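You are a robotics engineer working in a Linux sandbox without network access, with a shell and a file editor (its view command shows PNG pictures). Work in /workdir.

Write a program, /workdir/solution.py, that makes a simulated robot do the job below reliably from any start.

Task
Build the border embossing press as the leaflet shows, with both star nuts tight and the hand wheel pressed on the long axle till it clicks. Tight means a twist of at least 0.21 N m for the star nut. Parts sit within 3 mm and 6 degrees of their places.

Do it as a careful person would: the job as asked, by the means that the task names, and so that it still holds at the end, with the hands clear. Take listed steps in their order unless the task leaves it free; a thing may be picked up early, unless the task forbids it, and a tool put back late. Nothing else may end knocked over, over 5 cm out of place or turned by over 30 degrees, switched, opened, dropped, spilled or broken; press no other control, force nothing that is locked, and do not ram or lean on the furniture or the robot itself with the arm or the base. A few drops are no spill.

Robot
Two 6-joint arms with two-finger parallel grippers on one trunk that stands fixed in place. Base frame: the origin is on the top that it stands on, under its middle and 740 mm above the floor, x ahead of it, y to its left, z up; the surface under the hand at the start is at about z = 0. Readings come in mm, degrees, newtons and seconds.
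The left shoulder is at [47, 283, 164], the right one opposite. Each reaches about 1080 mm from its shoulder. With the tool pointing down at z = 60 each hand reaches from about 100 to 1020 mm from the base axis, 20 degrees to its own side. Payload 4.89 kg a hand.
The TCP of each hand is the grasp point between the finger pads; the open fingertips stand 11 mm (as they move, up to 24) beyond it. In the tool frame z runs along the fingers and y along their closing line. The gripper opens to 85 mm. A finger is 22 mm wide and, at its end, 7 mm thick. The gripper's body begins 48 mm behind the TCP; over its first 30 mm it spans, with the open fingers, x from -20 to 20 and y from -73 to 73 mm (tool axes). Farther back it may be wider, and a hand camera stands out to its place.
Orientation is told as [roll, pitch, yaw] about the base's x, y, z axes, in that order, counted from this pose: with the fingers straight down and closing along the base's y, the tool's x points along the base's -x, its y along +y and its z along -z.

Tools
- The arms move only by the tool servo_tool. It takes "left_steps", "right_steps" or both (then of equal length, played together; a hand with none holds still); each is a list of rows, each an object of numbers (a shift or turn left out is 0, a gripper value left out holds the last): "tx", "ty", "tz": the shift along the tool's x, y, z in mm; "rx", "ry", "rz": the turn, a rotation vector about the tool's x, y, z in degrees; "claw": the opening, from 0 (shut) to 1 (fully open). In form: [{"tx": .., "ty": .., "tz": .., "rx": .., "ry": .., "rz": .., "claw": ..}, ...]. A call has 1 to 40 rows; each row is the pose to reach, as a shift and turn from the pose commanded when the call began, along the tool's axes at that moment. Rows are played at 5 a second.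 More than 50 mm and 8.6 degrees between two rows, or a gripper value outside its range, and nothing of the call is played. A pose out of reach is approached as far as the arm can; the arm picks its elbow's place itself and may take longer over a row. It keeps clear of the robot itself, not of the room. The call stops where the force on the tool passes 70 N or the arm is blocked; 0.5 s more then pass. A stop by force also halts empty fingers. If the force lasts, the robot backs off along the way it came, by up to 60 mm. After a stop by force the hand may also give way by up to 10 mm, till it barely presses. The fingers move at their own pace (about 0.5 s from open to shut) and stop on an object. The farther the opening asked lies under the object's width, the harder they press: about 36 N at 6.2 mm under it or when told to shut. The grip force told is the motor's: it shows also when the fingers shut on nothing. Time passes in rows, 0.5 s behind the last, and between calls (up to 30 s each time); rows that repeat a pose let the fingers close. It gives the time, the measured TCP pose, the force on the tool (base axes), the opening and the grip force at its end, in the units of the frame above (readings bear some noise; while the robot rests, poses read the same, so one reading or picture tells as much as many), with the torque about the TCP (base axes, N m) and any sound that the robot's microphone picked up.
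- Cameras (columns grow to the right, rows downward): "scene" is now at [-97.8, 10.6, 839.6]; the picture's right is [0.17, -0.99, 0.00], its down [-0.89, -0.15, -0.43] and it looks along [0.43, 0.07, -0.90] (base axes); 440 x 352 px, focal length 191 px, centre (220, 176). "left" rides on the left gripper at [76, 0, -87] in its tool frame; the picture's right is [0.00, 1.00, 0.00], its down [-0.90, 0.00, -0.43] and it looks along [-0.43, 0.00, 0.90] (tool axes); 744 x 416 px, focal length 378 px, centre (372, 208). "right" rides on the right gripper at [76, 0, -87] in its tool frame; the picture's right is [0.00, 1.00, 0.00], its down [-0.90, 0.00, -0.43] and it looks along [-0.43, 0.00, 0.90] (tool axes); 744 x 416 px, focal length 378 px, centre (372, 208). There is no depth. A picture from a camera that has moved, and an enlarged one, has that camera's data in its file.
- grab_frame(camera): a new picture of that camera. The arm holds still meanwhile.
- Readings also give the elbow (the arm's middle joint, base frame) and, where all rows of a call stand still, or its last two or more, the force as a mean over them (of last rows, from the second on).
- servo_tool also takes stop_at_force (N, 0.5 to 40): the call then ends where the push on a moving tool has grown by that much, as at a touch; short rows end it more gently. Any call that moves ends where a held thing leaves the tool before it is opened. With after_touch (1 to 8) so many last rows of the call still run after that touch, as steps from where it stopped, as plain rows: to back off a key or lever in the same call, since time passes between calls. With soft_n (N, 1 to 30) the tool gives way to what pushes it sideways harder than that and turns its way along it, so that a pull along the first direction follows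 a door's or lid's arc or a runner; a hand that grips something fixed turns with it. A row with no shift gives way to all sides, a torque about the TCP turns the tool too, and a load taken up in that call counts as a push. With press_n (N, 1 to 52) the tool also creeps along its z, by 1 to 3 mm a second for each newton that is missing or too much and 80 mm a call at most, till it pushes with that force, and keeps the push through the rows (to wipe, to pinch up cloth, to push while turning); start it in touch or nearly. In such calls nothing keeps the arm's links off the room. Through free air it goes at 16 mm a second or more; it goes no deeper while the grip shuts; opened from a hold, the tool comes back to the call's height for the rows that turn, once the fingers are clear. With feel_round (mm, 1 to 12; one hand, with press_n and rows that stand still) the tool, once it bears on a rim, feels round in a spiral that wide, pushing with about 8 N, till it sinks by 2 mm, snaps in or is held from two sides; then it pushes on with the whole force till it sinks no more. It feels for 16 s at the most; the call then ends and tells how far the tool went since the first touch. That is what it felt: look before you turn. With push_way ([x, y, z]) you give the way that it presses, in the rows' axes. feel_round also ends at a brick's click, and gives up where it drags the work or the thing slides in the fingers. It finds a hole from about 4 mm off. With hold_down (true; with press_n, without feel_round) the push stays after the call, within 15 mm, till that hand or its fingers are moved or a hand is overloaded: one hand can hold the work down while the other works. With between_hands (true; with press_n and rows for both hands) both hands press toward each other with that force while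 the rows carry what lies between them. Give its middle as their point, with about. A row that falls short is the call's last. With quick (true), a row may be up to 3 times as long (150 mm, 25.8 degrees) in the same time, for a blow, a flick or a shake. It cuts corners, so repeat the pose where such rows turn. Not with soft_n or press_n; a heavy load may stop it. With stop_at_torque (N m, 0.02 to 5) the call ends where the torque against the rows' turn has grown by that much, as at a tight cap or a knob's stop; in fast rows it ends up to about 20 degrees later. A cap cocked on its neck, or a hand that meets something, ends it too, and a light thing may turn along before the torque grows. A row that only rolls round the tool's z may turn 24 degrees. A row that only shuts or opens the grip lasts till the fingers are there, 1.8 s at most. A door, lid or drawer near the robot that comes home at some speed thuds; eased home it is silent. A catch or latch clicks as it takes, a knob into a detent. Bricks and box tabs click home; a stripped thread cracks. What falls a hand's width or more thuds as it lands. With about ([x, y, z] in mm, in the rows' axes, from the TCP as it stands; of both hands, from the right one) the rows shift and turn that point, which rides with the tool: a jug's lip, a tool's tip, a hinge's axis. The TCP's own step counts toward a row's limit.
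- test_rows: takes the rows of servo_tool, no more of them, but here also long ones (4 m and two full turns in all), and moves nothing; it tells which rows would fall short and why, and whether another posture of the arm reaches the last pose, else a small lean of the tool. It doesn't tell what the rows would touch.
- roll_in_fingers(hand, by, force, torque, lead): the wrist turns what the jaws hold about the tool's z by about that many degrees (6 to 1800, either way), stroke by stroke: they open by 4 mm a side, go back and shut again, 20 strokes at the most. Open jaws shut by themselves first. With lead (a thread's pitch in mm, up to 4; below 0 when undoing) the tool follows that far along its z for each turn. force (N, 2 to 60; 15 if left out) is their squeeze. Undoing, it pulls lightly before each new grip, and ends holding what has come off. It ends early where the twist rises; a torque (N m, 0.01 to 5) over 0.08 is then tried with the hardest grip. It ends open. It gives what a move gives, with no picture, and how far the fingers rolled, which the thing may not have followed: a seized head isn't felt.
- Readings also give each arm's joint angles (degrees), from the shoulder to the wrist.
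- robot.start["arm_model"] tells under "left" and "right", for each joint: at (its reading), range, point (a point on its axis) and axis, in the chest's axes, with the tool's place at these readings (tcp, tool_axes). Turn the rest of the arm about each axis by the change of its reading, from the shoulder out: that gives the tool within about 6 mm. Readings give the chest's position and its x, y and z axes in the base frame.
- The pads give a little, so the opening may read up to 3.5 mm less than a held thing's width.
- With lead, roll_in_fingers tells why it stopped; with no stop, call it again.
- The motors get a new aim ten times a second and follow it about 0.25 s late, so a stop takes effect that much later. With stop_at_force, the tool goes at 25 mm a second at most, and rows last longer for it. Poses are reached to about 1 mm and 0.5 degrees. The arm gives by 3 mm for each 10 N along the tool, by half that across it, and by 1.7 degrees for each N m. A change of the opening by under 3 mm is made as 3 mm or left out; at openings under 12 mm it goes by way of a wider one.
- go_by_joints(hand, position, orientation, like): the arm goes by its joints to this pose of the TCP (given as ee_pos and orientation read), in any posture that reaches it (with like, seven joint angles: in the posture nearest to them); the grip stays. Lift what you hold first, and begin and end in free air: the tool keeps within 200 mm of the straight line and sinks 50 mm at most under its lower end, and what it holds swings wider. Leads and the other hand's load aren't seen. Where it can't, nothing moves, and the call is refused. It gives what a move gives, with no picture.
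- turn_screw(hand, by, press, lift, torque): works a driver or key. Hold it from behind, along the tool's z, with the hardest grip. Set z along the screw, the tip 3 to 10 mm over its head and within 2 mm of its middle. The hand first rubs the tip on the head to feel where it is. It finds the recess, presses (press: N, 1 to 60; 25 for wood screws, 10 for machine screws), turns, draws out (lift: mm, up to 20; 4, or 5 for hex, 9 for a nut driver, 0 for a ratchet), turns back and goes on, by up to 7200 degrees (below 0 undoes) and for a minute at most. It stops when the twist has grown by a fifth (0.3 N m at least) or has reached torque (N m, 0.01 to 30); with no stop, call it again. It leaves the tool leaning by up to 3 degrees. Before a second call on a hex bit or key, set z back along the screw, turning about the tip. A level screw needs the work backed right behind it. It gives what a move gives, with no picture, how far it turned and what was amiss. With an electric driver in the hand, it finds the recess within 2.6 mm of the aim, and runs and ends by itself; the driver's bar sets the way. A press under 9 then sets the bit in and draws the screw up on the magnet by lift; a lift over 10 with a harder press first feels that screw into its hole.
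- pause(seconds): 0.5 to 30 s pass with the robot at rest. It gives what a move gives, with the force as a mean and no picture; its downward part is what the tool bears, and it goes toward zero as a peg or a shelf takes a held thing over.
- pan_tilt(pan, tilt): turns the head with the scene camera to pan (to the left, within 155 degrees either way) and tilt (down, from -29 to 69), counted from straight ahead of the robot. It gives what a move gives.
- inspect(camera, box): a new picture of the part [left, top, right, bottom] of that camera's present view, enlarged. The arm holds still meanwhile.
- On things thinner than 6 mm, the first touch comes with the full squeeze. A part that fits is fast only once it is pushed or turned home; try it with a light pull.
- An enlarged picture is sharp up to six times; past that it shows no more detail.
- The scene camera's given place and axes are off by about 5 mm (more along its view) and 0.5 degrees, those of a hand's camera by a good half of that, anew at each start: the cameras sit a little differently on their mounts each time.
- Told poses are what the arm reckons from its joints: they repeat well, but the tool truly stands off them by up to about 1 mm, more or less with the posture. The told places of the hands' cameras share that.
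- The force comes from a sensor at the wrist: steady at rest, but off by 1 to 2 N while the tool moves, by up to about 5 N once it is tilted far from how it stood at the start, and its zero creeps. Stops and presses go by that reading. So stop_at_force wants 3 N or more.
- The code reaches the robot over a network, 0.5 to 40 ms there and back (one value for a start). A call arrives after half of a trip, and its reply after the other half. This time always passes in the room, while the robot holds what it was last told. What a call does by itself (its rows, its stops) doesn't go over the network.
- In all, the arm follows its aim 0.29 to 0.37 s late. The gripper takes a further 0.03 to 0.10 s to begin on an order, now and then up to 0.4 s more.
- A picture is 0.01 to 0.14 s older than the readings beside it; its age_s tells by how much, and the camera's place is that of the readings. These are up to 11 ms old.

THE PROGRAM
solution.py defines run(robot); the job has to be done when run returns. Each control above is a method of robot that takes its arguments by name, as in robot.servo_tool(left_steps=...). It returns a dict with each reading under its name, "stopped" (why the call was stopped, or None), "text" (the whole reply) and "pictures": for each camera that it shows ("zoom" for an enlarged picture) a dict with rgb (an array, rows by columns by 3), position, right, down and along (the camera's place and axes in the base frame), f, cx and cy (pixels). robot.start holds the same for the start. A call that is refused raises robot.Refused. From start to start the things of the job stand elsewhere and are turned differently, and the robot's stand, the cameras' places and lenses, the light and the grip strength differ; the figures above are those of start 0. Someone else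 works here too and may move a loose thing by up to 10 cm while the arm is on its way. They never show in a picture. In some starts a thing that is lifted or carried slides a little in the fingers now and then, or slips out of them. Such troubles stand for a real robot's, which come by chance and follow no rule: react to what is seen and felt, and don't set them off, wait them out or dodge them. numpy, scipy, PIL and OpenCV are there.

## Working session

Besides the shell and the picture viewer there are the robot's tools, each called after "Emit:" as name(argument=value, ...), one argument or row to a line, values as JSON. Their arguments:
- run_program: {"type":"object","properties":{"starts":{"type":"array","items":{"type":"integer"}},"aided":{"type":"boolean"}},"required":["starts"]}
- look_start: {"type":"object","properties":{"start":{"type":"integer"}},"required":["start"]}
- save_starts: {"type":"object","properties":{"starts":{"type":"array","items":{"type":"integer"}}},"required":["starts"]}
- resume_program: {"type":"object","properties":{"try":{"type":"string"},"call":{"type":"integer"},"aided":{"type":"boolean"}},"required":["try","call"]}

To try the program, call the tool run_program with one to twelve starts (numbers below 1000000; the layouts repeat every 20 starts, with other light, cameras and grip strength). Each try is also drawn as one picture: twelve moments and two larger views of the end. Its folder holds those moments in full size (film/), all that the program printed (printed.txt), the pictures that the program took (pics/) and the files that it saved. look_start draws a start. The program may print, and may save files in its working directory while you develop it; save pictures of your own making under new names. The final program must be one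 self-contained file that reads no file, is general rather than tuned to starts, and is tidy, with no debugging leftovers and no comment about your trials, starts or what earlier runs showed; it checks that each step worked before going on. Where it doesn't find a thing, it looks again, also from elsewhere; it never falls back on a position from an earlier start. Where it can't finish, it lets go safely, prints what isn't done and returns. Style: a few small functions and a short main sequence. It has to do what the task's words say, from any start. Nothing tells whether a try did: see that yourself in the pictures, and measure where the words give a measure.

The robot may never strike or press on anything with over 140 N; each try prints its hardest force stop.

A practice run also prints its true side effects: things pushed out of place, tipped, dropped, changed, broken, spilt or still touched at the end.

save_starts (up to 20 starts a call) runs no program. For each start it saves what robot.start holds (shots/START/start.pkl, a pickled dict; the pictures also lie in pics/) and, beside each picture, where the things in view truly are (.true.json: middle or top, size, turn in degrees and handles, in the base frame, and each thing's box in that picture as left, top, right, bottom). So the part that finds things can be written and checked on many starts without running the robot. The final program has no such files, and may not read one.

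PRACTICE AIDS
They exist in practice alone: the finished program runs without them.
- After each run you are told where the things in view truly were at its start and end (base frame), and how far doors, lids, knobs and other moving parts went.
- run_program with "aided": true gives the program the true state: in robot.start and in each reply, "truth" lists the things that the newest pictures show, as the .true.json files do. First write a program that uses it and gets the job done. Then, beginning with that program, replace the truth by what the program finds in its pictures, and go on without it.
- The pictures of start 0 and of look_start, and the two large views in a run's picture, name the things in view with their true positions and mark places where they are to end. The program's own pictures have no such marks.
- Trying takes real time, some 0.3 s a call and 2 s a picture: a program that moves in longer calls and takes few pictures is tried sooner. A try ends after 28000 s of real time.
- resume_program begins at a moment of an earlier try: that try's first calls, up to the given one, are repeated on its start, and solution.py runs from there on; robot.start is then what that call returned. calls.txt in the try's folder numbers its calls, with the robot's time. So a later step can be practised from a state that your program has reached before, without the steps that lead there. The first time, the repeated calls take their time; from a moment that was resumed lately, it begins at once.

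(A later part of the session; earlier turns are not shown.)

Emit:
run_program(
  starts=[48213,70905,123467,251848,333330,407771,560114,688896,812337,999979],
  aided=false,
)

```text
start 48213: the program ran to its end; ended at 1605 s after 706 calls; force stops 0; side effects: none; picture: runs/058_start48213/film.png
truly, at the start (base frame, mm): brass block middle [404.0, -336.0, 17.0], turned 105.0 degrees; white block middle [288.0, 19.0, 24.0], turned -166.0 degrees; white block middle [232.0, -255.0, 24.0], turned -174.0 degrees; black block middle [250.0, 128.0, 22.0], turned 144.0 degrees; rubber roller middle [490.0, 106.0, 24.0], turned 180.0 degrees; pattern roller middle [420.0, 115.0, 24.0], turned -180.0 degrees; top plate middle [490.0, -325.0, 21.0], turned -90.0 degrees; feed tray middle [375.0, -537.0, 24.0], turned -95.0 degrees; feed tray middle [537.0, 247.0, 34.0], turned -166.0 degrees; hand wheel middle [301.0, -444.0, 32.0], turned -141.0 degrees; star nut middle [546.0, -267.0, 17.0], turned 92.0 degrees; star nut middle [527.0, -462.0, 17.0], turned -112.0 degrees; press leaflet middle [678.0, -120.0, 133.0], turned -88.0 degrees; press frame middle [405.0, -100.0, 70.0], turned -90.0 degrees; teal ribbon reel middle [720.0, -600.0, 10.0], turned 90.0 degrees; gold ribbon reel middle [696.0, -704.0, 30.0], turned 90.0 degrees
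truly, at the end (base frame, mm): brass block middle [405.0, -46.0, 47.0], turned 90.0 degrees; brass block middle [405.0, -153.0, 47.0], turned 90.0 degrees; white block middle [405.0, -46.0, 70.0], turned 90.0 degrees; white block middle [404.0, -153.0, 70.0], turned -90.0 degrees; black block middle [405.0, -46.0, 98.0], turned 90.0 degrees; black block middle [404.0, -153.0, 98.0], turned -90.0 degrees; rubber roller middle [405.0, -108.0, 55.0], turned 0.0 degrees; pattern roller middle [405.0, -100.0, 85.0], turned 0.0 degrees; top plate middle [405.0, -100.0, 116.0], turned 90.0 degrees; feed tray middle [355.0, -100.0, 52.0], turned 90.0 degrees; feed tray middle [454.0, -100.0, 52.0], turned -90.0 degrees; hand wheel middle [405.0, -177.0, 55.0], turned 0.0 degrees; star nut middle [425.0, -47.0, 128.0], turned 120.0 degrees; star nut middle [385.0, -153.0, 128.0], turned -108.0 degrees; napkin middle [431.0, 461.0, 27.0], its own corners [[329.0, 567.0, 45.0], [367.0, 430.0, 0.0], [522.0, 366.0, 8.0], [581.0, 447.0, 15.0]], 23% lying open; patterned paper pad middle [665.0, 540.0, 5.0], turned -83.0 degrees
Hitch: the white block has moved.
Hitch: the white block was not where it had been.
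The press is built.

start 70905: the program ran to its end; ended at 1622 s after 733 calls; force stops 0; side effects: none; picture: runs/058_start70905/film.png
truly, at the start (base frame, mm): brass block middle [524.0, 389.0, 17.0], turned 110.0 degrees; brass block middle [358.0, -200.0, 17.0], turned -9.0 degrees; white block middle [216.0, 148.0, 20.0], turned 80.0 degrees; white block middle [232.0, -137.0, 24.0], turned 127.0 degrees; black block middle [298.0, 350.0, 22.0], turned 39.0 degrees; black block middle [206.0, -373.0, 11.0], turned -4.0 degrees; rubber roller middle [490.0, 206.0, 24.0], turned 180.0 degrees; pattern roller middle [420.0, 215.0, 24.0], turned -180.0 degrees; top plate middle [490.0, -225.0, 21.0], turned -90.0 degrees; feed tray middle [546.0, -360.0, 34.0], turned -179.0 degrees; feed tray middle [388.0, 333.0, 34.0], turned -23.0 degrees; hand wheel middle [301.0, -344.0, 32.0], turned -141.0 degrees; star nut middle [529.0, -62.0, 17.0], turned 28.0 degrees; star nut middle [357.0, -308.0, 17.0], turned 146.0 degrees; press leaflet middle [665.0, -40.0, 133.0], turned -90.0 degrees; teal ribbon reel middle [720.0, -500.0, 10.0], turned 90.0 degrees
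truly, at the end (base frame, mm): brass block middle [405.0, 53.0, 47.0], turned -90.0 degrees; white block middle [405.0, 53.0, 70.0], turned 90.0 degrees; white block middle [405.0, -53.0, 70.0], turned 90.0 degrees; black block middle [405.0, 53.0, 98.0], turned -90.0 degrees; black block middle [405.0, -53.0, 98.0], turned -90.0 degrees; rubber roller middle [404.0, -8.0, 55.0], turned 0.0 degrees; pattern roller middle [406.0, 0.0, 85.0], turned 180.0 degrees; top plate middle [405.0, 0.0, 116.0], turned -90.0 degrees; feed tray middle [354.0, 0.0, 52.0], turned -90.0 degrees; feed tray middle [454.0, -1.0, 52.0], turned -90.0 degrees; hand wheel middle [404.0, -77.0, 55.0], turned 179.0 degrees; star nut middle [425.0, 53.0, 128.0], turned -45.0 degrees; star nut middle [384.0, -53.0, 128.0], turned 148.0 degrees; napkin middle [431.0, 561.0, 27.0], its own corners [[329.0, 667.0, 45.0], [367.0, 530.0, 0.0], [522.0, 465.0, 8.0], [581.0, 546.0, 15.0]], 23% lying open; gold ribbon reel middle [696.0, -604.0, 30.0], turned 90.0 degrees
Hitch: the fingers missed the black block.
Hitch: the black block was not where it had been.
The press is built.

start 123467: the program ran to its end; ended at 1564 s after 686 calls; force stops 0; side effects: none; picture: runs/058_start123467/film.png
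truly, at the start (base frame, mm): brass block middle [290.0, 335.0, 17.0], turned -93.0 degrees; brass block middle [324.0, -158.0, 17.0], turned 71.0 degrees; white block middle [219.0, 82.0, 24.0], turned 46.0 degrees; black block middle [188.0, -229.0, 13.0], turned 34.0 degrees; rubber roller middle [440.0, 406.0, 24.0], turned 180.0 degrees; pattern roller middle [370.0, 415.0, 24.0], turned -180.0 degrees; top plate middle [440.0, -25.0, 21.0], turned -90.0 degrees; feed tray middle [417.0, -182.0, 34.0], turned 95.0 degrees; feed tray middle [543.0, 521.0, 21.0], turned -79.0 degrees; hand wheel middle [251.0, -144.0, 32.0], turned -141.0 degrees; star nut middle [377.0, 87.0, 17.0], turned -157.0 degrees; star nut middle [328.0, -108.0, 17.0], turned 176.0 degrees; press leaflet middle [619.0, 154.0, 133.0], turned -89.0 degrees; press frame middle [355.0, 200.0, 70.0], turned -90.0 degrees; blue project board middle [335.0, 200.0, 9.0], turned -90.0 degrees; napkin middle [381.0, 761.0, 27.0], its own corners [[279.0, 867.0, 45.0], [317.0, 730.0, 0.0], [472.0, 665.0, 8.0], [531.0, 746.0, 15.0]], 23% lying open
truly, at the end (base frame, mm): brass block middle [354.0, 254.0, 47.0], turned 90.0 degrees; white block middle [354.0, 147.0, 70.0], turned -90.0 degrees; white block middle [354.0, 254.0, 70.0], turned 90.0 degrees; black block middle [354.0, 254.0, 98.0], turned -90.0 degrees; black block middle [355.0, 147.0, 98.0], turned -90.0 degrees; rubber roller middle [355.0, 193.0, 55.0], turned 180.0 degrees; pattern roller middle [354.0, 201.0, 85.0], turned 0.0 degrees; top plate middle [354.0, 200.0, 116.0], turned -90.0 degrees; feed tray middle [304.0, 200.0, 52.0], turned 90.0 degrees; feed tray middle [404.0, 201.0, 52.0], turned -89.0 degrees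; hand wheel middle [355.0, 124.0, 55.0], turned 0.0 degrees; star nut middle [374.0, 254.0, 128.0], turned 91.0 degrees; star nut middle [335.0, 148.0, 128.0], turned 96.0 degrees; gold ribbon reel middle [646.0, -404.0, 30.0], turned 90.0 degrees; napkin middle [381.0, 761.0, 27.0], its own corners [[279.0, 867.0, 45.0], [317.0, 730.0, 0.0], [472.0, 665.0, 8.0], [531.0, 746.0, 15.0]], 23% lying open; pink ribbon reel middle [650.0, -400.0, 10.0], turned 90.0 degrees
The press is built.

start 251848: the program ran to its end; ended at 1559 s after 690 calls; force stops 0; side effects: none; picture: runs/058_start251848/film.png
truly, at the start (base frame, mm): brass block middle [350.0, 268.0, 17.0], turned 79.0 degrees; brass block middle [541.0, -207.0, 17.0], turned -51.0 degrees; white block middle [257.0, 346.0, 24.0], turned -118.0 degrees; white block middle [177.0, 274.0, 15.0], turned -6.0 degrees; black block middle [316.0, 452.0, 22.0], turned 29.0 degrees; black block middle [233.0, -94.0, 22.0], turned 23.0 degrees; rubber roller middle [490.0, 356.0, 24.0], turned 180.0 degrees; pattern roller middle [420.0, 365.0, 24.0], turned -180.0 degrees; top plate middle [490.0, -75.0, 21.0], turned -90.0 degrees; feed tray middle [427.0, -237.0, 34.0], turned -54.0 degrees; feed tray middle [379.0, 479.0, 34.0], turned -1.0 degrees; hand wheel middle [301.0, -194.0, 32.0], turned -141.0 degrees; star nut middle [527.0, 120.0, 17.0], turned -60.0 degrees; star nut middle [368.0, -161.0, 17.0], turned 43.0 degrees; press leaflet middle [671.0, 159.0, 133.0], turned -89.0 degrees; napkin middle [431.0, 711.0, 27.0], its own corners [[329.0, 817.0, 45.0], [367.0, 680.0, 0.0], [522.0, 615.0, 8.0], [581.0, 696.0, 15.0]], 23% lying open
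truly, at the end (base frame, mm): brass block middle [404.0, 204.0, 47.0], turned 90.0 degrees; white block middle [404.0, 204.0, 70.0], turned -90.0 degrees; white block middle [405.0, 97.0, 70.0], turned -89.0 degrees; black block middle [405.0, 204.0, 98.0], turned -90.0 degrees; black block middle [405.0, 98.0, 98.0], turned 90.0 degrees; rubber roller middle [405.0, 143.0, 55.0], turned 0.0 degrees; pattern roller middle [405.0, 150.0, 85.0], turned -180.0 degrees; top plate middle [404.0, 150.0, 116.0], turned -90.0 degrees; feed tray middle [355.0, 150.0, 52.0], turned -90.0 degrees; feed tray middle [455.0, 151.0, 52.0], turned -90.0 degrees; hand wheel middle [405.0, 74.0, 55.0], turned 1.0 degrees; star nut middle [425.0, 204.0, 128.0], turned -67.0 degrees; star nut middle [385.0, 97.0, 128.0], turned 32.0 degrees; napkin middle [431.0, 711.0, 27.0], its own corners [[329.0, 817.0, 45.0], [367.0, 680.0, 0.0], [522.0, 615.0, 8.0], [581.0, 696.0, 15.0]], 23% lying open; gold ribbon reel middle [696.0, -454.0, 30.0], turned 90.0 degrees; pink ribbon reel middle [700.0, -450.0, 10.0], turned 90.0 degrees
The press is built.

start 333330: the program ran to its end; ended at 1597 s after 694 calls; force stops 0; side effects: none; picture: runs/058_start333330/film.png
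truly, at the start (base frame, mm): brass block middle [488.0, -222.0, 17.0], turned 11.0 degrees; white block middle [233.0, -9.0, 24.0], turned 119.0 degrees; black block middle [181.0, -73.0, 22.0], turned 6.0 degrees; rubber roller middle [440.0, 356.0, 24.0], turned 180.0 degrees; pattern roller middle [370.0, 365.0, 24.0], turned -180.0 degrees; top plate middle [440.0, -75.0, 21.0], turned -90.0 degrees; feed tray middle [292.0, -128.0, 34.0], turned -163.0 degrees; feed tray middle [413.0, 538.0, 34.0], turned -75.0 degrees; hand wheel middle [251.0, -194.0, 32.0], turned -141.0 degrees; star nut middle [477.0, 109.0, 17.0], turned -65.0 degrees; press leaflet middle [621.0, 204.0, 133.0], turned -88.0 degrees; napkin middle [381.0, 711.0, 27.0], its own corners [[279.0, 817.0, 45.0], [317.0, 680.0, 0.0], [472.0, 615.0, 8.0], [531.0, 696.0, 15.0]], 23% lying open; press frame middle [355.0, 150.0, 70.0], turned -90.0 degrees; blue project board middle [335.0, 150.0, 9.0], turned -90.0 degrees; teal ribbon reel middle [670.0, -350.0, 10.0], turned 90.0 degrees; patterned paper pad middle [615.0, 790.0, 5.0], turned -83.0 degrees
truly, at the end (base frame, mm): brass block middle [355.0, 204.0, 47.0], turned 90.0 degrees; white block middle [355.0, 204.0, 70.0], turned -90.0 degrees; white block middle [354.0, 97.0, 70.0], turned 91.0 degrees; black block middle [355.0, 97.0, 98.0], turned 90.0 degrees; rubber roller middle [354.0, 143.0, 55.0], turned 0.0 degrees; pattern roller middle [354.0, 151.0, 85.0], turned 180.0 degrees; top plate middle [354.0, 150.0, 116.0], turned -90.0 degrees; feed tray middle [404.0, 151.0, 52.0], turned -90.0 degrees; feed tray middle [305.0, 150.0, 52.0], turned -90.0 degrees; hand wheel middle [354.0, 74.0, 55.0], turned 0.0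 degrees; star nut middle [374.0, 203.0, 128.0], turned -73.0 degrees; star nut middle [335.0, 97.0, 128.0], turned 64.0 degrees; napkin middle [381.0, 711.0, 27.0], its own corners [[279.0, 817.0, 45.0], [317.0, 680.0, 0.0], [472.0, 615.0, 8.0], [531.0, 696.0, 15.0]], 23% lying open; gold ribbon reel middle [646.0, -454.0, 30.0], turned 90.0 degrees; pink ribbon reel middle [650.0, -450.0, 10.0], turned 90.0 degrees; press leaflet middle [621.0, 204.0, 133.0], turned -88.0 degrees
The press is built.

start 407771: the program ran to its end; ended at 1412 s after 643 calls; force stops 0; side effects: none; picture: runs/058_start407771/film.png
truly, at the start (base frame, mm): brass block middle [480.0, 429.0, 17.0], turned 163.0 degrees; brass block middle [340.0, -35.0, 17.0], turned -87.0 degrees; white block middle [336.0, 248.0, 24.0], turned 25.0 degrees; white block middle [268.0, -41.0, 24.0], turned 50.0 degrees; black block middle [279.0, 328.0, 22.0], turned 81.0 degrees; black block middle [176.0, -315.0, 13.0], turned -69.0 degrees; rubber roller middle [490.0, 306.0, 24.0], turned 180.0 degrees; pattern roller middle [420.0, 315.0, 24.0], turned -180.0 degrees; top plate middle [490.0, -125.0, 21.0], turned -90.0 degrees; feed tray middle [537.0, -270.0, 34.0], turned -95.0 degrees; feed tray middle [423.0, 545.0, 24.0], turned 97.0 degrees; hand wheel middle [301.0, -244.0, 32.0], turned -141.0 degrees; star nut middle [407.0, -90.0, 17.0], turned -90.0 degrees; star nut middle [357.0, -104.0, 17.0], turned -109.0 degrees; press leaflet middle [677.0, 139.0, 133.0], turned -90.0 degrees; press frame middle [405.0, 100.0, 70.0], turned -90.0 degrees
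truly, at the end (base frame, mm): brass block middle [405.0, 47.0, 47.0], turned 90.0 degrees; brass block middle [405.0, 154.0, 47.0], turned -90.0 degrees; white block middle [404.0, 154.0, 70.0], turned 90.0 degrees; white block middle [405.0, 47.0, 70.0], turned 90.0 degrees; black block middle [405.0, 154.0, 98.0], turned 90.0 degrees; black block middle [404.0, 47.0, 98.0], turned 90.0 degrees; rubber roller middle [404.0, 92.0, 55.0], turned 0.0 degrees; pattern roller middle [404.0, 101.0, 85.0], turned 0.0 degrees; top plate middle [404.0, 100.0, 116.0], turned -90.0 degrees; feed tray middle [454.0, 101.0, 52.0], turned -90.0 degrees; feed tray middle [355.0, 100.0, 52.0], turned -90.0 degrees; hand wheel middle [404.0, 23.0, 55.0], turned 180.0 degrees; star nut middle [424.0, 153.0, 128.0], turned -86.0 degrees; star nut middle [385.0, 47.0, 128.0], turned -118.0 degrees; napkin middle [431.0, 661.0, 27.0], its own corners [[329.0, 768.0, 44.0], [367.0, 630.0, 0.0], [522.0, 565.0, 8.0], [581.0, 646.0, 15.0]], 23% lying open; gold ribbon reel middle [696.0, -504.0, 30.0], turned 90.0 degrees
The press is built.

start 560114: the program ran to its end; ended at 1474 s after 659 calls; force stops 0; side effects: none; picture: runs/058_start560114/film.png
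truly, at the start (base frame, mm): brass block middle [350.0, -31.0, 17.0], turned -143.0 degrees; brass block middle [563.0, -153.0, 13.0], turned -128.0 degrees; white block middle [201.0, 259.0, 15.0], turned 155.0 degrees; white block middle [255.0, -47.0, 24.0], turned -134.0 degrees; black block middle [316.0, 405.0, 22.0], turned 112.0 degrees; black block middle [219.0, -345.0, 13.0], turned 105.0 degrees; rubber roller middle [490.0, 306.0, 24.0], turned 180.0 degrees; pattern roller middle [420.0, 315.0, 24.0], turned -180.0 degrees; top plate middle [490.0, -125.0, 21.0], turned -90.0 degrees; feed tray middle [449.0, -287.0, 34.0], turned -17.0 degrees; feed tray middle [535.0, 545.0, 24.0], turned -94.0 degrees; hand wheel middle [301.0, -244.0, 32.0], turned -141.0 degrees; star nut middle [418.0, -57.0, 17.0], turned -132.0 degrees; star nut middle [361.0, -187.0, 17.0], turned -121.0 degrees; press leaflet middle [683.0, 96.0, 133.0], turned -90.0 degrees; press frame middle [405.0, 100.0, 70.0], turned -90.0 degrees
truly, at the end (base frame, mm): brass block middle [405.0, 154.0, 47.0], turned -90.0 degrees; white block middle [405.0, 154.0, 70.0], turned -90.0 degrees; white block middle [404.0, 47.0, 70.0], turned -90.0 degrees; black block middle [404.0, 154.0, 98.0], turned 90.0 degrees; black block middle [405.0, 47.0, 98.0], turned -90.0 degrees; rubber roller middle [405.0, 93.0, 55.0], turned 0.0 degrees; pattern roller middle [404.0, 101.0, 85.0], turned 0.0 degrees; top plate middle [405.0, 101.0, 116.0], turned -90.0 degrees; feed tray middle [455.0, 101.0, 52.0], turned -90.0 degrees; feed tray middle [355.0, 101.0, 52.0], turned 90.0 degrees; hand wheel middle [405.0, 24.0, 55.0], turned 1.0 degrees; star nut middle [425.0, 153.0, 128.0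], turned -144.0 degrees; star nut middle [385.0, 47.0, 128.0], turned -115.0 degrees; napkin middle [431.0, 661.0, 27.0], its own corners [[329.0, 767.0, 44.0], [367.0, 629.0, 0.0], [523.0, 564.0, 6.0], [581.0, 646.0, 15.0]], 23% lying open; gold ribbon reel middle [696.0, -504.0, 30.0], turned 90.0 degrees; pink ribbon reel middle [700.0, -500.0, 10.0], turned 90.0 degrees
The press is built.

start 688896: the program ran to its end; ended at 1459 s after 651 calls; force stops 0; side effects: none; picture: runs/058_start688896/film.png
truly, at the start (base frame, mm): brass block middle [501.0, 369.0, 17.0], turned 26.0 degrees; white block middle [208.0, 207.0, 20.0], turned -121.0 degrees; white block middle [281.0, -124.0, 24.0], turned -23.0 degrees; black block middle [294.0, 339.0, 22.0], turned -172.0 degrees; black block middle [289.0, -201.0, 22.0], turned 37.0 degrees; rubber roller middle [490.0, 256.0, 24.0], turned 180.0 degrees; pattern roller middle [420.0, 265.0, 24.0], turned -180.0 degrees; top plate middle [490.0, -175.0, 21.0], turned -90.0 degrees; feed tray middle [525.0, -328.0, 34.0], turned -44.0 degrees; feed tray middle [545.0, 481.0, 21.0], turned -47.0 degrees; hand wheel middle [301.0, -294.0, 32.0], turned -141.0 degrees; press leaflet middle [675.0, 18.0, 133.0], turned -89.0 degrees; press frame middle [405.0, 50.0, 70.0], turned -90.0 degrees; teal ribbon reel middle [720.0, -450.0, 10.0], turned 90.0 degrees; blue project board middle [385.0, 50.0, 9.0], turned -90.0 degrees; napkin middle [431.0, 611.0, 27.0], its own corners [[329.0, 717.0, 45.0], [367.0, 580.0, 0.0], [522.0, 515.0, 7.0], [581.0, 596.0, 15.0]], 23% lying open
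truly, at the end (base frame, mm): brass block middle [405.0, 104.0, 47.0], turned 90.0 degrees; white block middle [405.0, 104.0, 70.0], turned -90.0 degrees; white block middle [405.0, -3.0, 70.0], turned -90.0 degrees; black block middle [404.0, 103.0, 98.0], turned 91.0 degrees; black block middle [405.0, -3.0, 98.0], turned 90.0 degrees; rubber roller middle [405.0, 43.0, 55.0], turned 0.0 degrees; pattern roller middle [404.0, 51.0, 85.0], turned 0.0 degrees; top plate middle [405.0, 51.0, 116.0], turned -90.0 degrees; feed tray middle [455.0, 51.0, 52.0], turned -90.0 degrees; feed tray middle [355.0, 50.0, 52.0], turned -89.0 degrees; hand wheel middle [406.0, -26.0, 55.0], turned 1.0 degrees; star nut middle [424.0, 104.0, 128.0], turned -80.0 degrees; star nut middle [385.0, -3.0, 128.0], turned 85.0 degrees; napkin middle [431.0, 610.0, 27.0], its own corners [[329.0, 717.0, 44.0], [367.0, 580.0, 0.0], [521.0, 516.0, 8.0], [581.0, 596.0, 15.0]], 23% lying open; gold ribbon reel middle [696.0, -554.0, 30.0], turned 90.0 degrees; pink ribbon reel middle [700.0, -550.0, 10.0], turned 90.0 degrees
Hitch: the white block has moved.
Hitch: the white block was not where it had been.
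The press is built.

start 812337: the program ran to its end; ended at 1667 s after 764 calls; force stops 0; side effects: none; picture: runs/058_start812337/film.png
truly, at the start (base frame, mm): brass block middle [483.0, -283.0, 17.0], turned 130.0 degrees; white block middle [288.0, 160.0, 24.0], turned -167.0 degrees; white block middle [197.0, -139.0, 11.0], turned 153.0 degrees; black block middle [241.0, 291.0, 22.0], turned 31.0 degrees; rubber roller middle [490.0, 256.0, 24.0], turned 180.0 degrees; pattern roller middle [420.0, 265.0, 24.0], turned -180.0 degrees; top plate middle [490.0, -175.0, 21.0], turned -90.0 degrees; feed tray middle [546.0, -306.0, 34.0], turned -3.0 degrees; feed tray middle [461.0, 485.0, 24.0], turned 93.0 degrees; hand wheel middle [301.0, -294.0, 32.0], turned -141.0 degrees; press leaflet middle [672.0, -13.0, 133.0], turned -93.0 degrees; teal ribbon reel middle [720.0, -450.0, 10.0], turned 90.0 degrees; gold ribbon reel middle [696.0, -554.0, 30.0], turned 90.0 degrees; pink ribbon reel middle [700.0, -550.0, 10.0], turned 90.0 degrees; press frame middle [405.0, 50.0, 70.0], turned -90.0 degrees; blue project board middle [385.0, 50.0, 9.0], turned -90.0 degrees
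truly, at the end (base frame, mm): brass block middle [405.0, 104.0, 47.0], turned -90.0 degrees; white block middle [405.0, 104.0, 70.0], turned -90.0 degrees; white block middle [405.0, -3.0, 70.0], turned -91.0 degrees; black block middle [405.0, 104.0, 98.0], turned 90.0 degrees; black block middle [405.0, -3.0, 98.0], turned 90.0 degrees; rubber roller middle [404.0, 42.0, 55.0], turned 0.0 degrees; pattern roller middle [404.0, 50.0, 85.0], turned 0.0 degrees; top plate middle [405.0, 50.0, 116.0], turned -90.0 degrees; feed tray middle [455.0, 50.0, 52.0], turned -89.0 degrees; feed tray middle [354.0, 50.0, 52.0], turned -90.0 degrees; hand wheel middle [405.0, -27.0, 55.0], turned 0.0 degrees; star nut middle [425.0, 103.0, 128.0], turned -116.0 degrees; star nut middle [385.0, -3.0, 128.0], turned -169.0 degrees; napkin middle [430.0, 611.0, 27.0], its own corners [[329.0, 717.0, 44.0], [367.0, 580.0, 0.0], [522.0, 516.0, 8.0], [581.0, 597.0, 15.0]], 23% lying open; gold ribbon reel middle [696.0, -554.0, 30.0], turned 90.0 degrees; pink ribbon reel middle [700.0, -550.0, 10.0], turned 90.0 degrees
Hitch: the white block has moved.
Hitch: the white block was not where it had been.
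Hitch: the star nut has slipped.
Hitch: the hand wheel has slipped.
The press is built.

start 999979: the program ran to its end; ended at 1641 s after 738 calls; force stops 0; side effects: none; picture: runs/058_start999979/film.png
truly, at the start (base frame, mm): brass block middle [348.0, 298.0, 17.0], turned -13.0 degrees; brass block middle [352.0, -50.0, 17.0], turned 91.0 degrees; white block middle [256.0, 258.0, 24.0], turned -12.0 degrees; white block middle [280.0, -11.0, 24.0], turned 119.0 degrees; black block middle [305.0, 329.0, 22.0], turned 26.0 degrees; black block middle [283.0, -354.0, 13.0], turned -121.0 degrees; rubber roller middle [490.0, 306.0, 24.0], turned 180.0 degrees; pattern roller middle [420.0, 315.0, 24.0], turned -180.0 degrees; top plate middle [490.0, -125.0, 21.0], turned -90.0 degrees; feed tray middle [501.0, -268.0, 34.0], turned -3.0 degrees; hand wheel middle [301.0, -244.0, 32.0], turned -141.0 degrees; star nut middle [434.0, -12.0, 17.0], turned 18.0 degrees; star nut middle [373.0, -176.0, 17.0], turned -47.0 degrees; press leaflet middle [673.0, 126.0, 133.0], turned -87.0 degrees; press frame middle [405.0, 100.0, 70.0], turned -90.0 degrees
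truly, at the end (base frame, mm): brass block middle [405.0, 154.0, 47.0], turned -90.0 degrees; brass block middle [405.0, 47.0, 47.0], turned 90.0 degrees; white block middle [405.0, 154.0, 70.0], turned -90.0 degrees; white block middle [405.0, 47.0, 70.0], turned -90.0 degrees; black block middle [405.0, 154.0, 98.0], turned 90.0 degrees; black block middle [405.0, 47.0, 98.0], turned -90.0 degrees; rubber roller middle [405.0, 92.0, 55.0], turned -180.0 degrees; pattern roller middle [404.0, 101.0, 85.0], turned 0.0 degrees; top plate middle [404.0, 100.0, 116.0], turned -90.0 degrees; feed tray middle [454.0, 101.0, 52.0], turned -90.0 degrees; feed tray middle [354.0, 100.0, 52.0], turned 90.0 degrees; hand wheel middle [405.0, 23.0, 55.0], turned 0.0 degrees; star nut middle [424.0, 153.0, 128.0], turned 91.0 degrees; star nut middle [384.0, 47.0, 128.0], turned -61.0 degrees; napkin middle [431.0, 661.0, 27.0], its own corners [[329.0, 767.0, 45.0], [367.0, 630.0, 0.0], [522.0, 565.0, 8.0], [581.0, 646.0, 15.0]], 23% lying open; gold ribbon reel middle [696.0, -504.0, 30.0], turned 90.0 degrees
Hitch: the white block has moved.
Hitch: the white block was not where it had been.
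The press is built.
```

```bash
cd /workdir; cmp solution.py runs/058_start999979/solution.py && echo "solution.py is the file that was run"; cat runs/05[568]_*/printed.txt | sort | uniq -c; echo "tries with a slip: $(grep -l slipped runs/05[568]_*/printed.txt | wc -l), with a part not in its place: $(grep -l 'not where' runs/05[568]_*/printed.txt | wc -l), with a missed grip: $(grep -l missed runs/05[568]_*/printed.txt | wc -l)"
python3 - <<'EOF'
import glob, cv2, numpy as np
rows=[]
for d in sorted(glob.glob('/workdir/runs/058_*')):
    f=sorted(p for p in glob.glob(d+'/pics/*') if p.endswith(('.png','.jpg')) and 'zoom' in p)
    ims=[cv2.resize(cv2.imread(p),(372,208))[::-1,::-1].copy() for p in (f[-4],f[-1])]
    cv2.putText(ims[0],d.split('start')[1],(4,18),0,0.6,(0,255,255),2)
    rows.append(np.hstack(ims))
cv2.imwrite('/workdir/dev/ends058.png',np.vstack([np.hstack(rows[i:i+2]) for i in range(0,10,2)]))
EOF
```

```text
solution.py is the file that was run
      2 Hitch: the black block has moved.
      3 Hitch: the black block has slipped.
      3 Hitch: the black block was not where it had been.
      2 Hitch: the brass block has moved.
      2 Hitch: the brass block was not where it had been.
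      1 Hitch: the fingers missed the black block.
      1 Hitch: the fingers missed the rubber roller.
      2 Hitch: the fingers missed the star nut.
      2 Hitch: the fingers missed the white block.
      1 Hitch: the hand wheel has slipped.
      1 Hitch: the star nut has slipped.
      2 Hitch: the star nut was not where it had been.
      4 Hitch: the white block has moved.
      2 Hitch: the white block has slipped.
      6 Hitch: the white block was not where it had been.
     30 The press is built.
tries with a slip: 4, with a part not in its place: 13, with a missed grip: 6
```

View /workdir/dev/ends058.png

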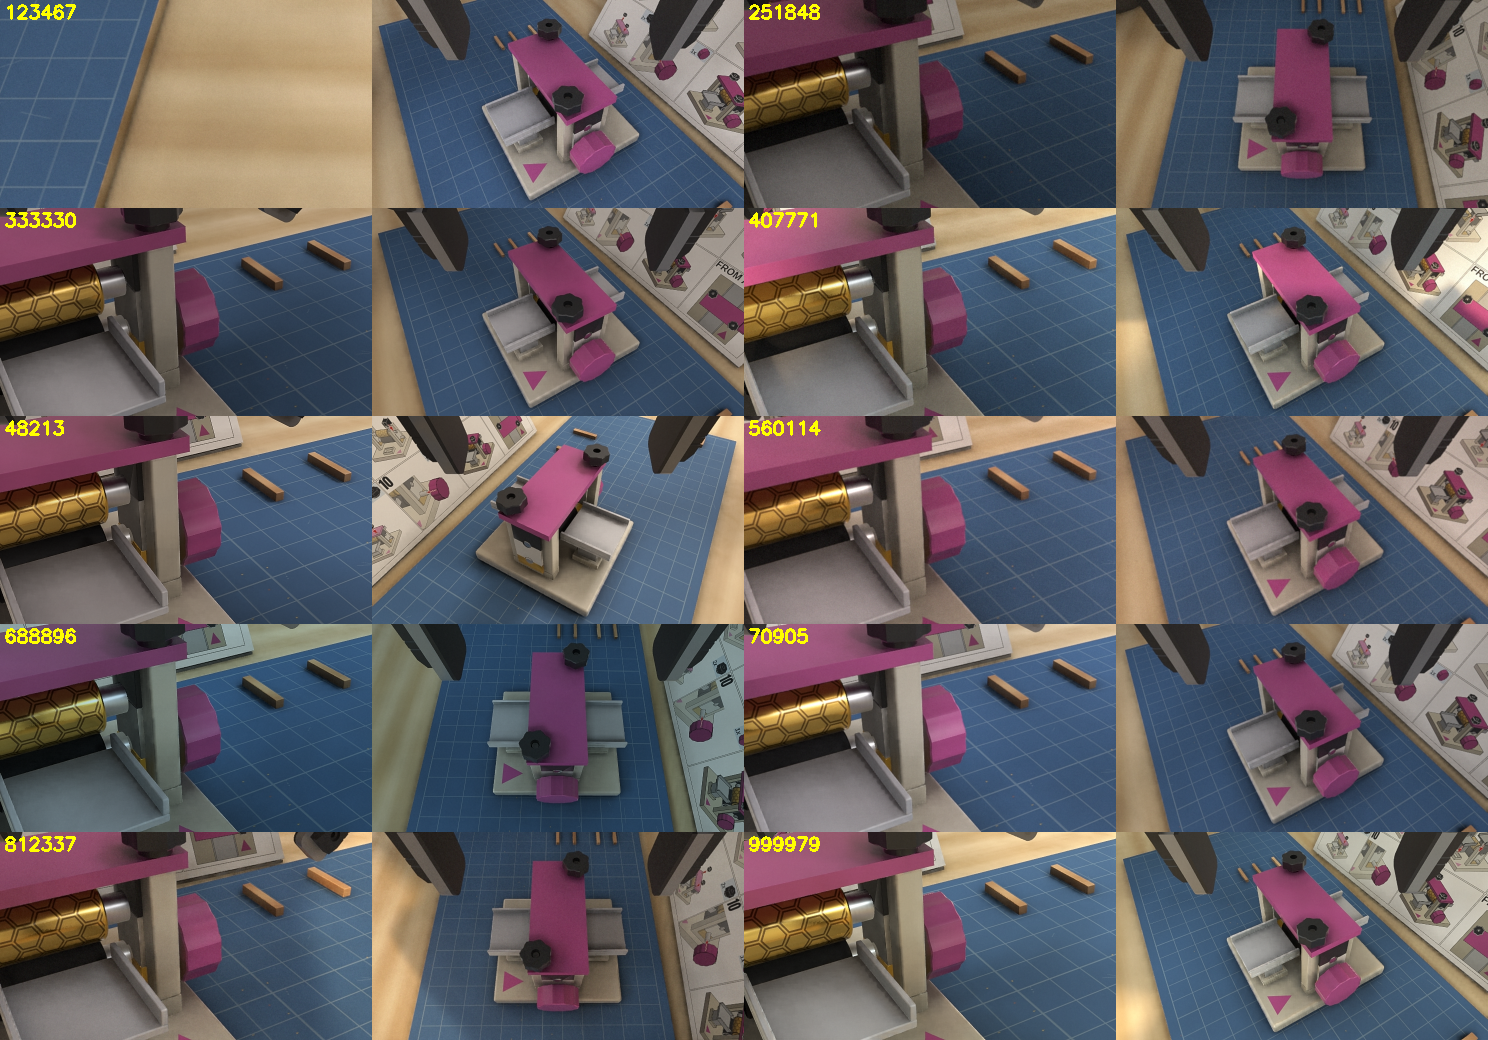

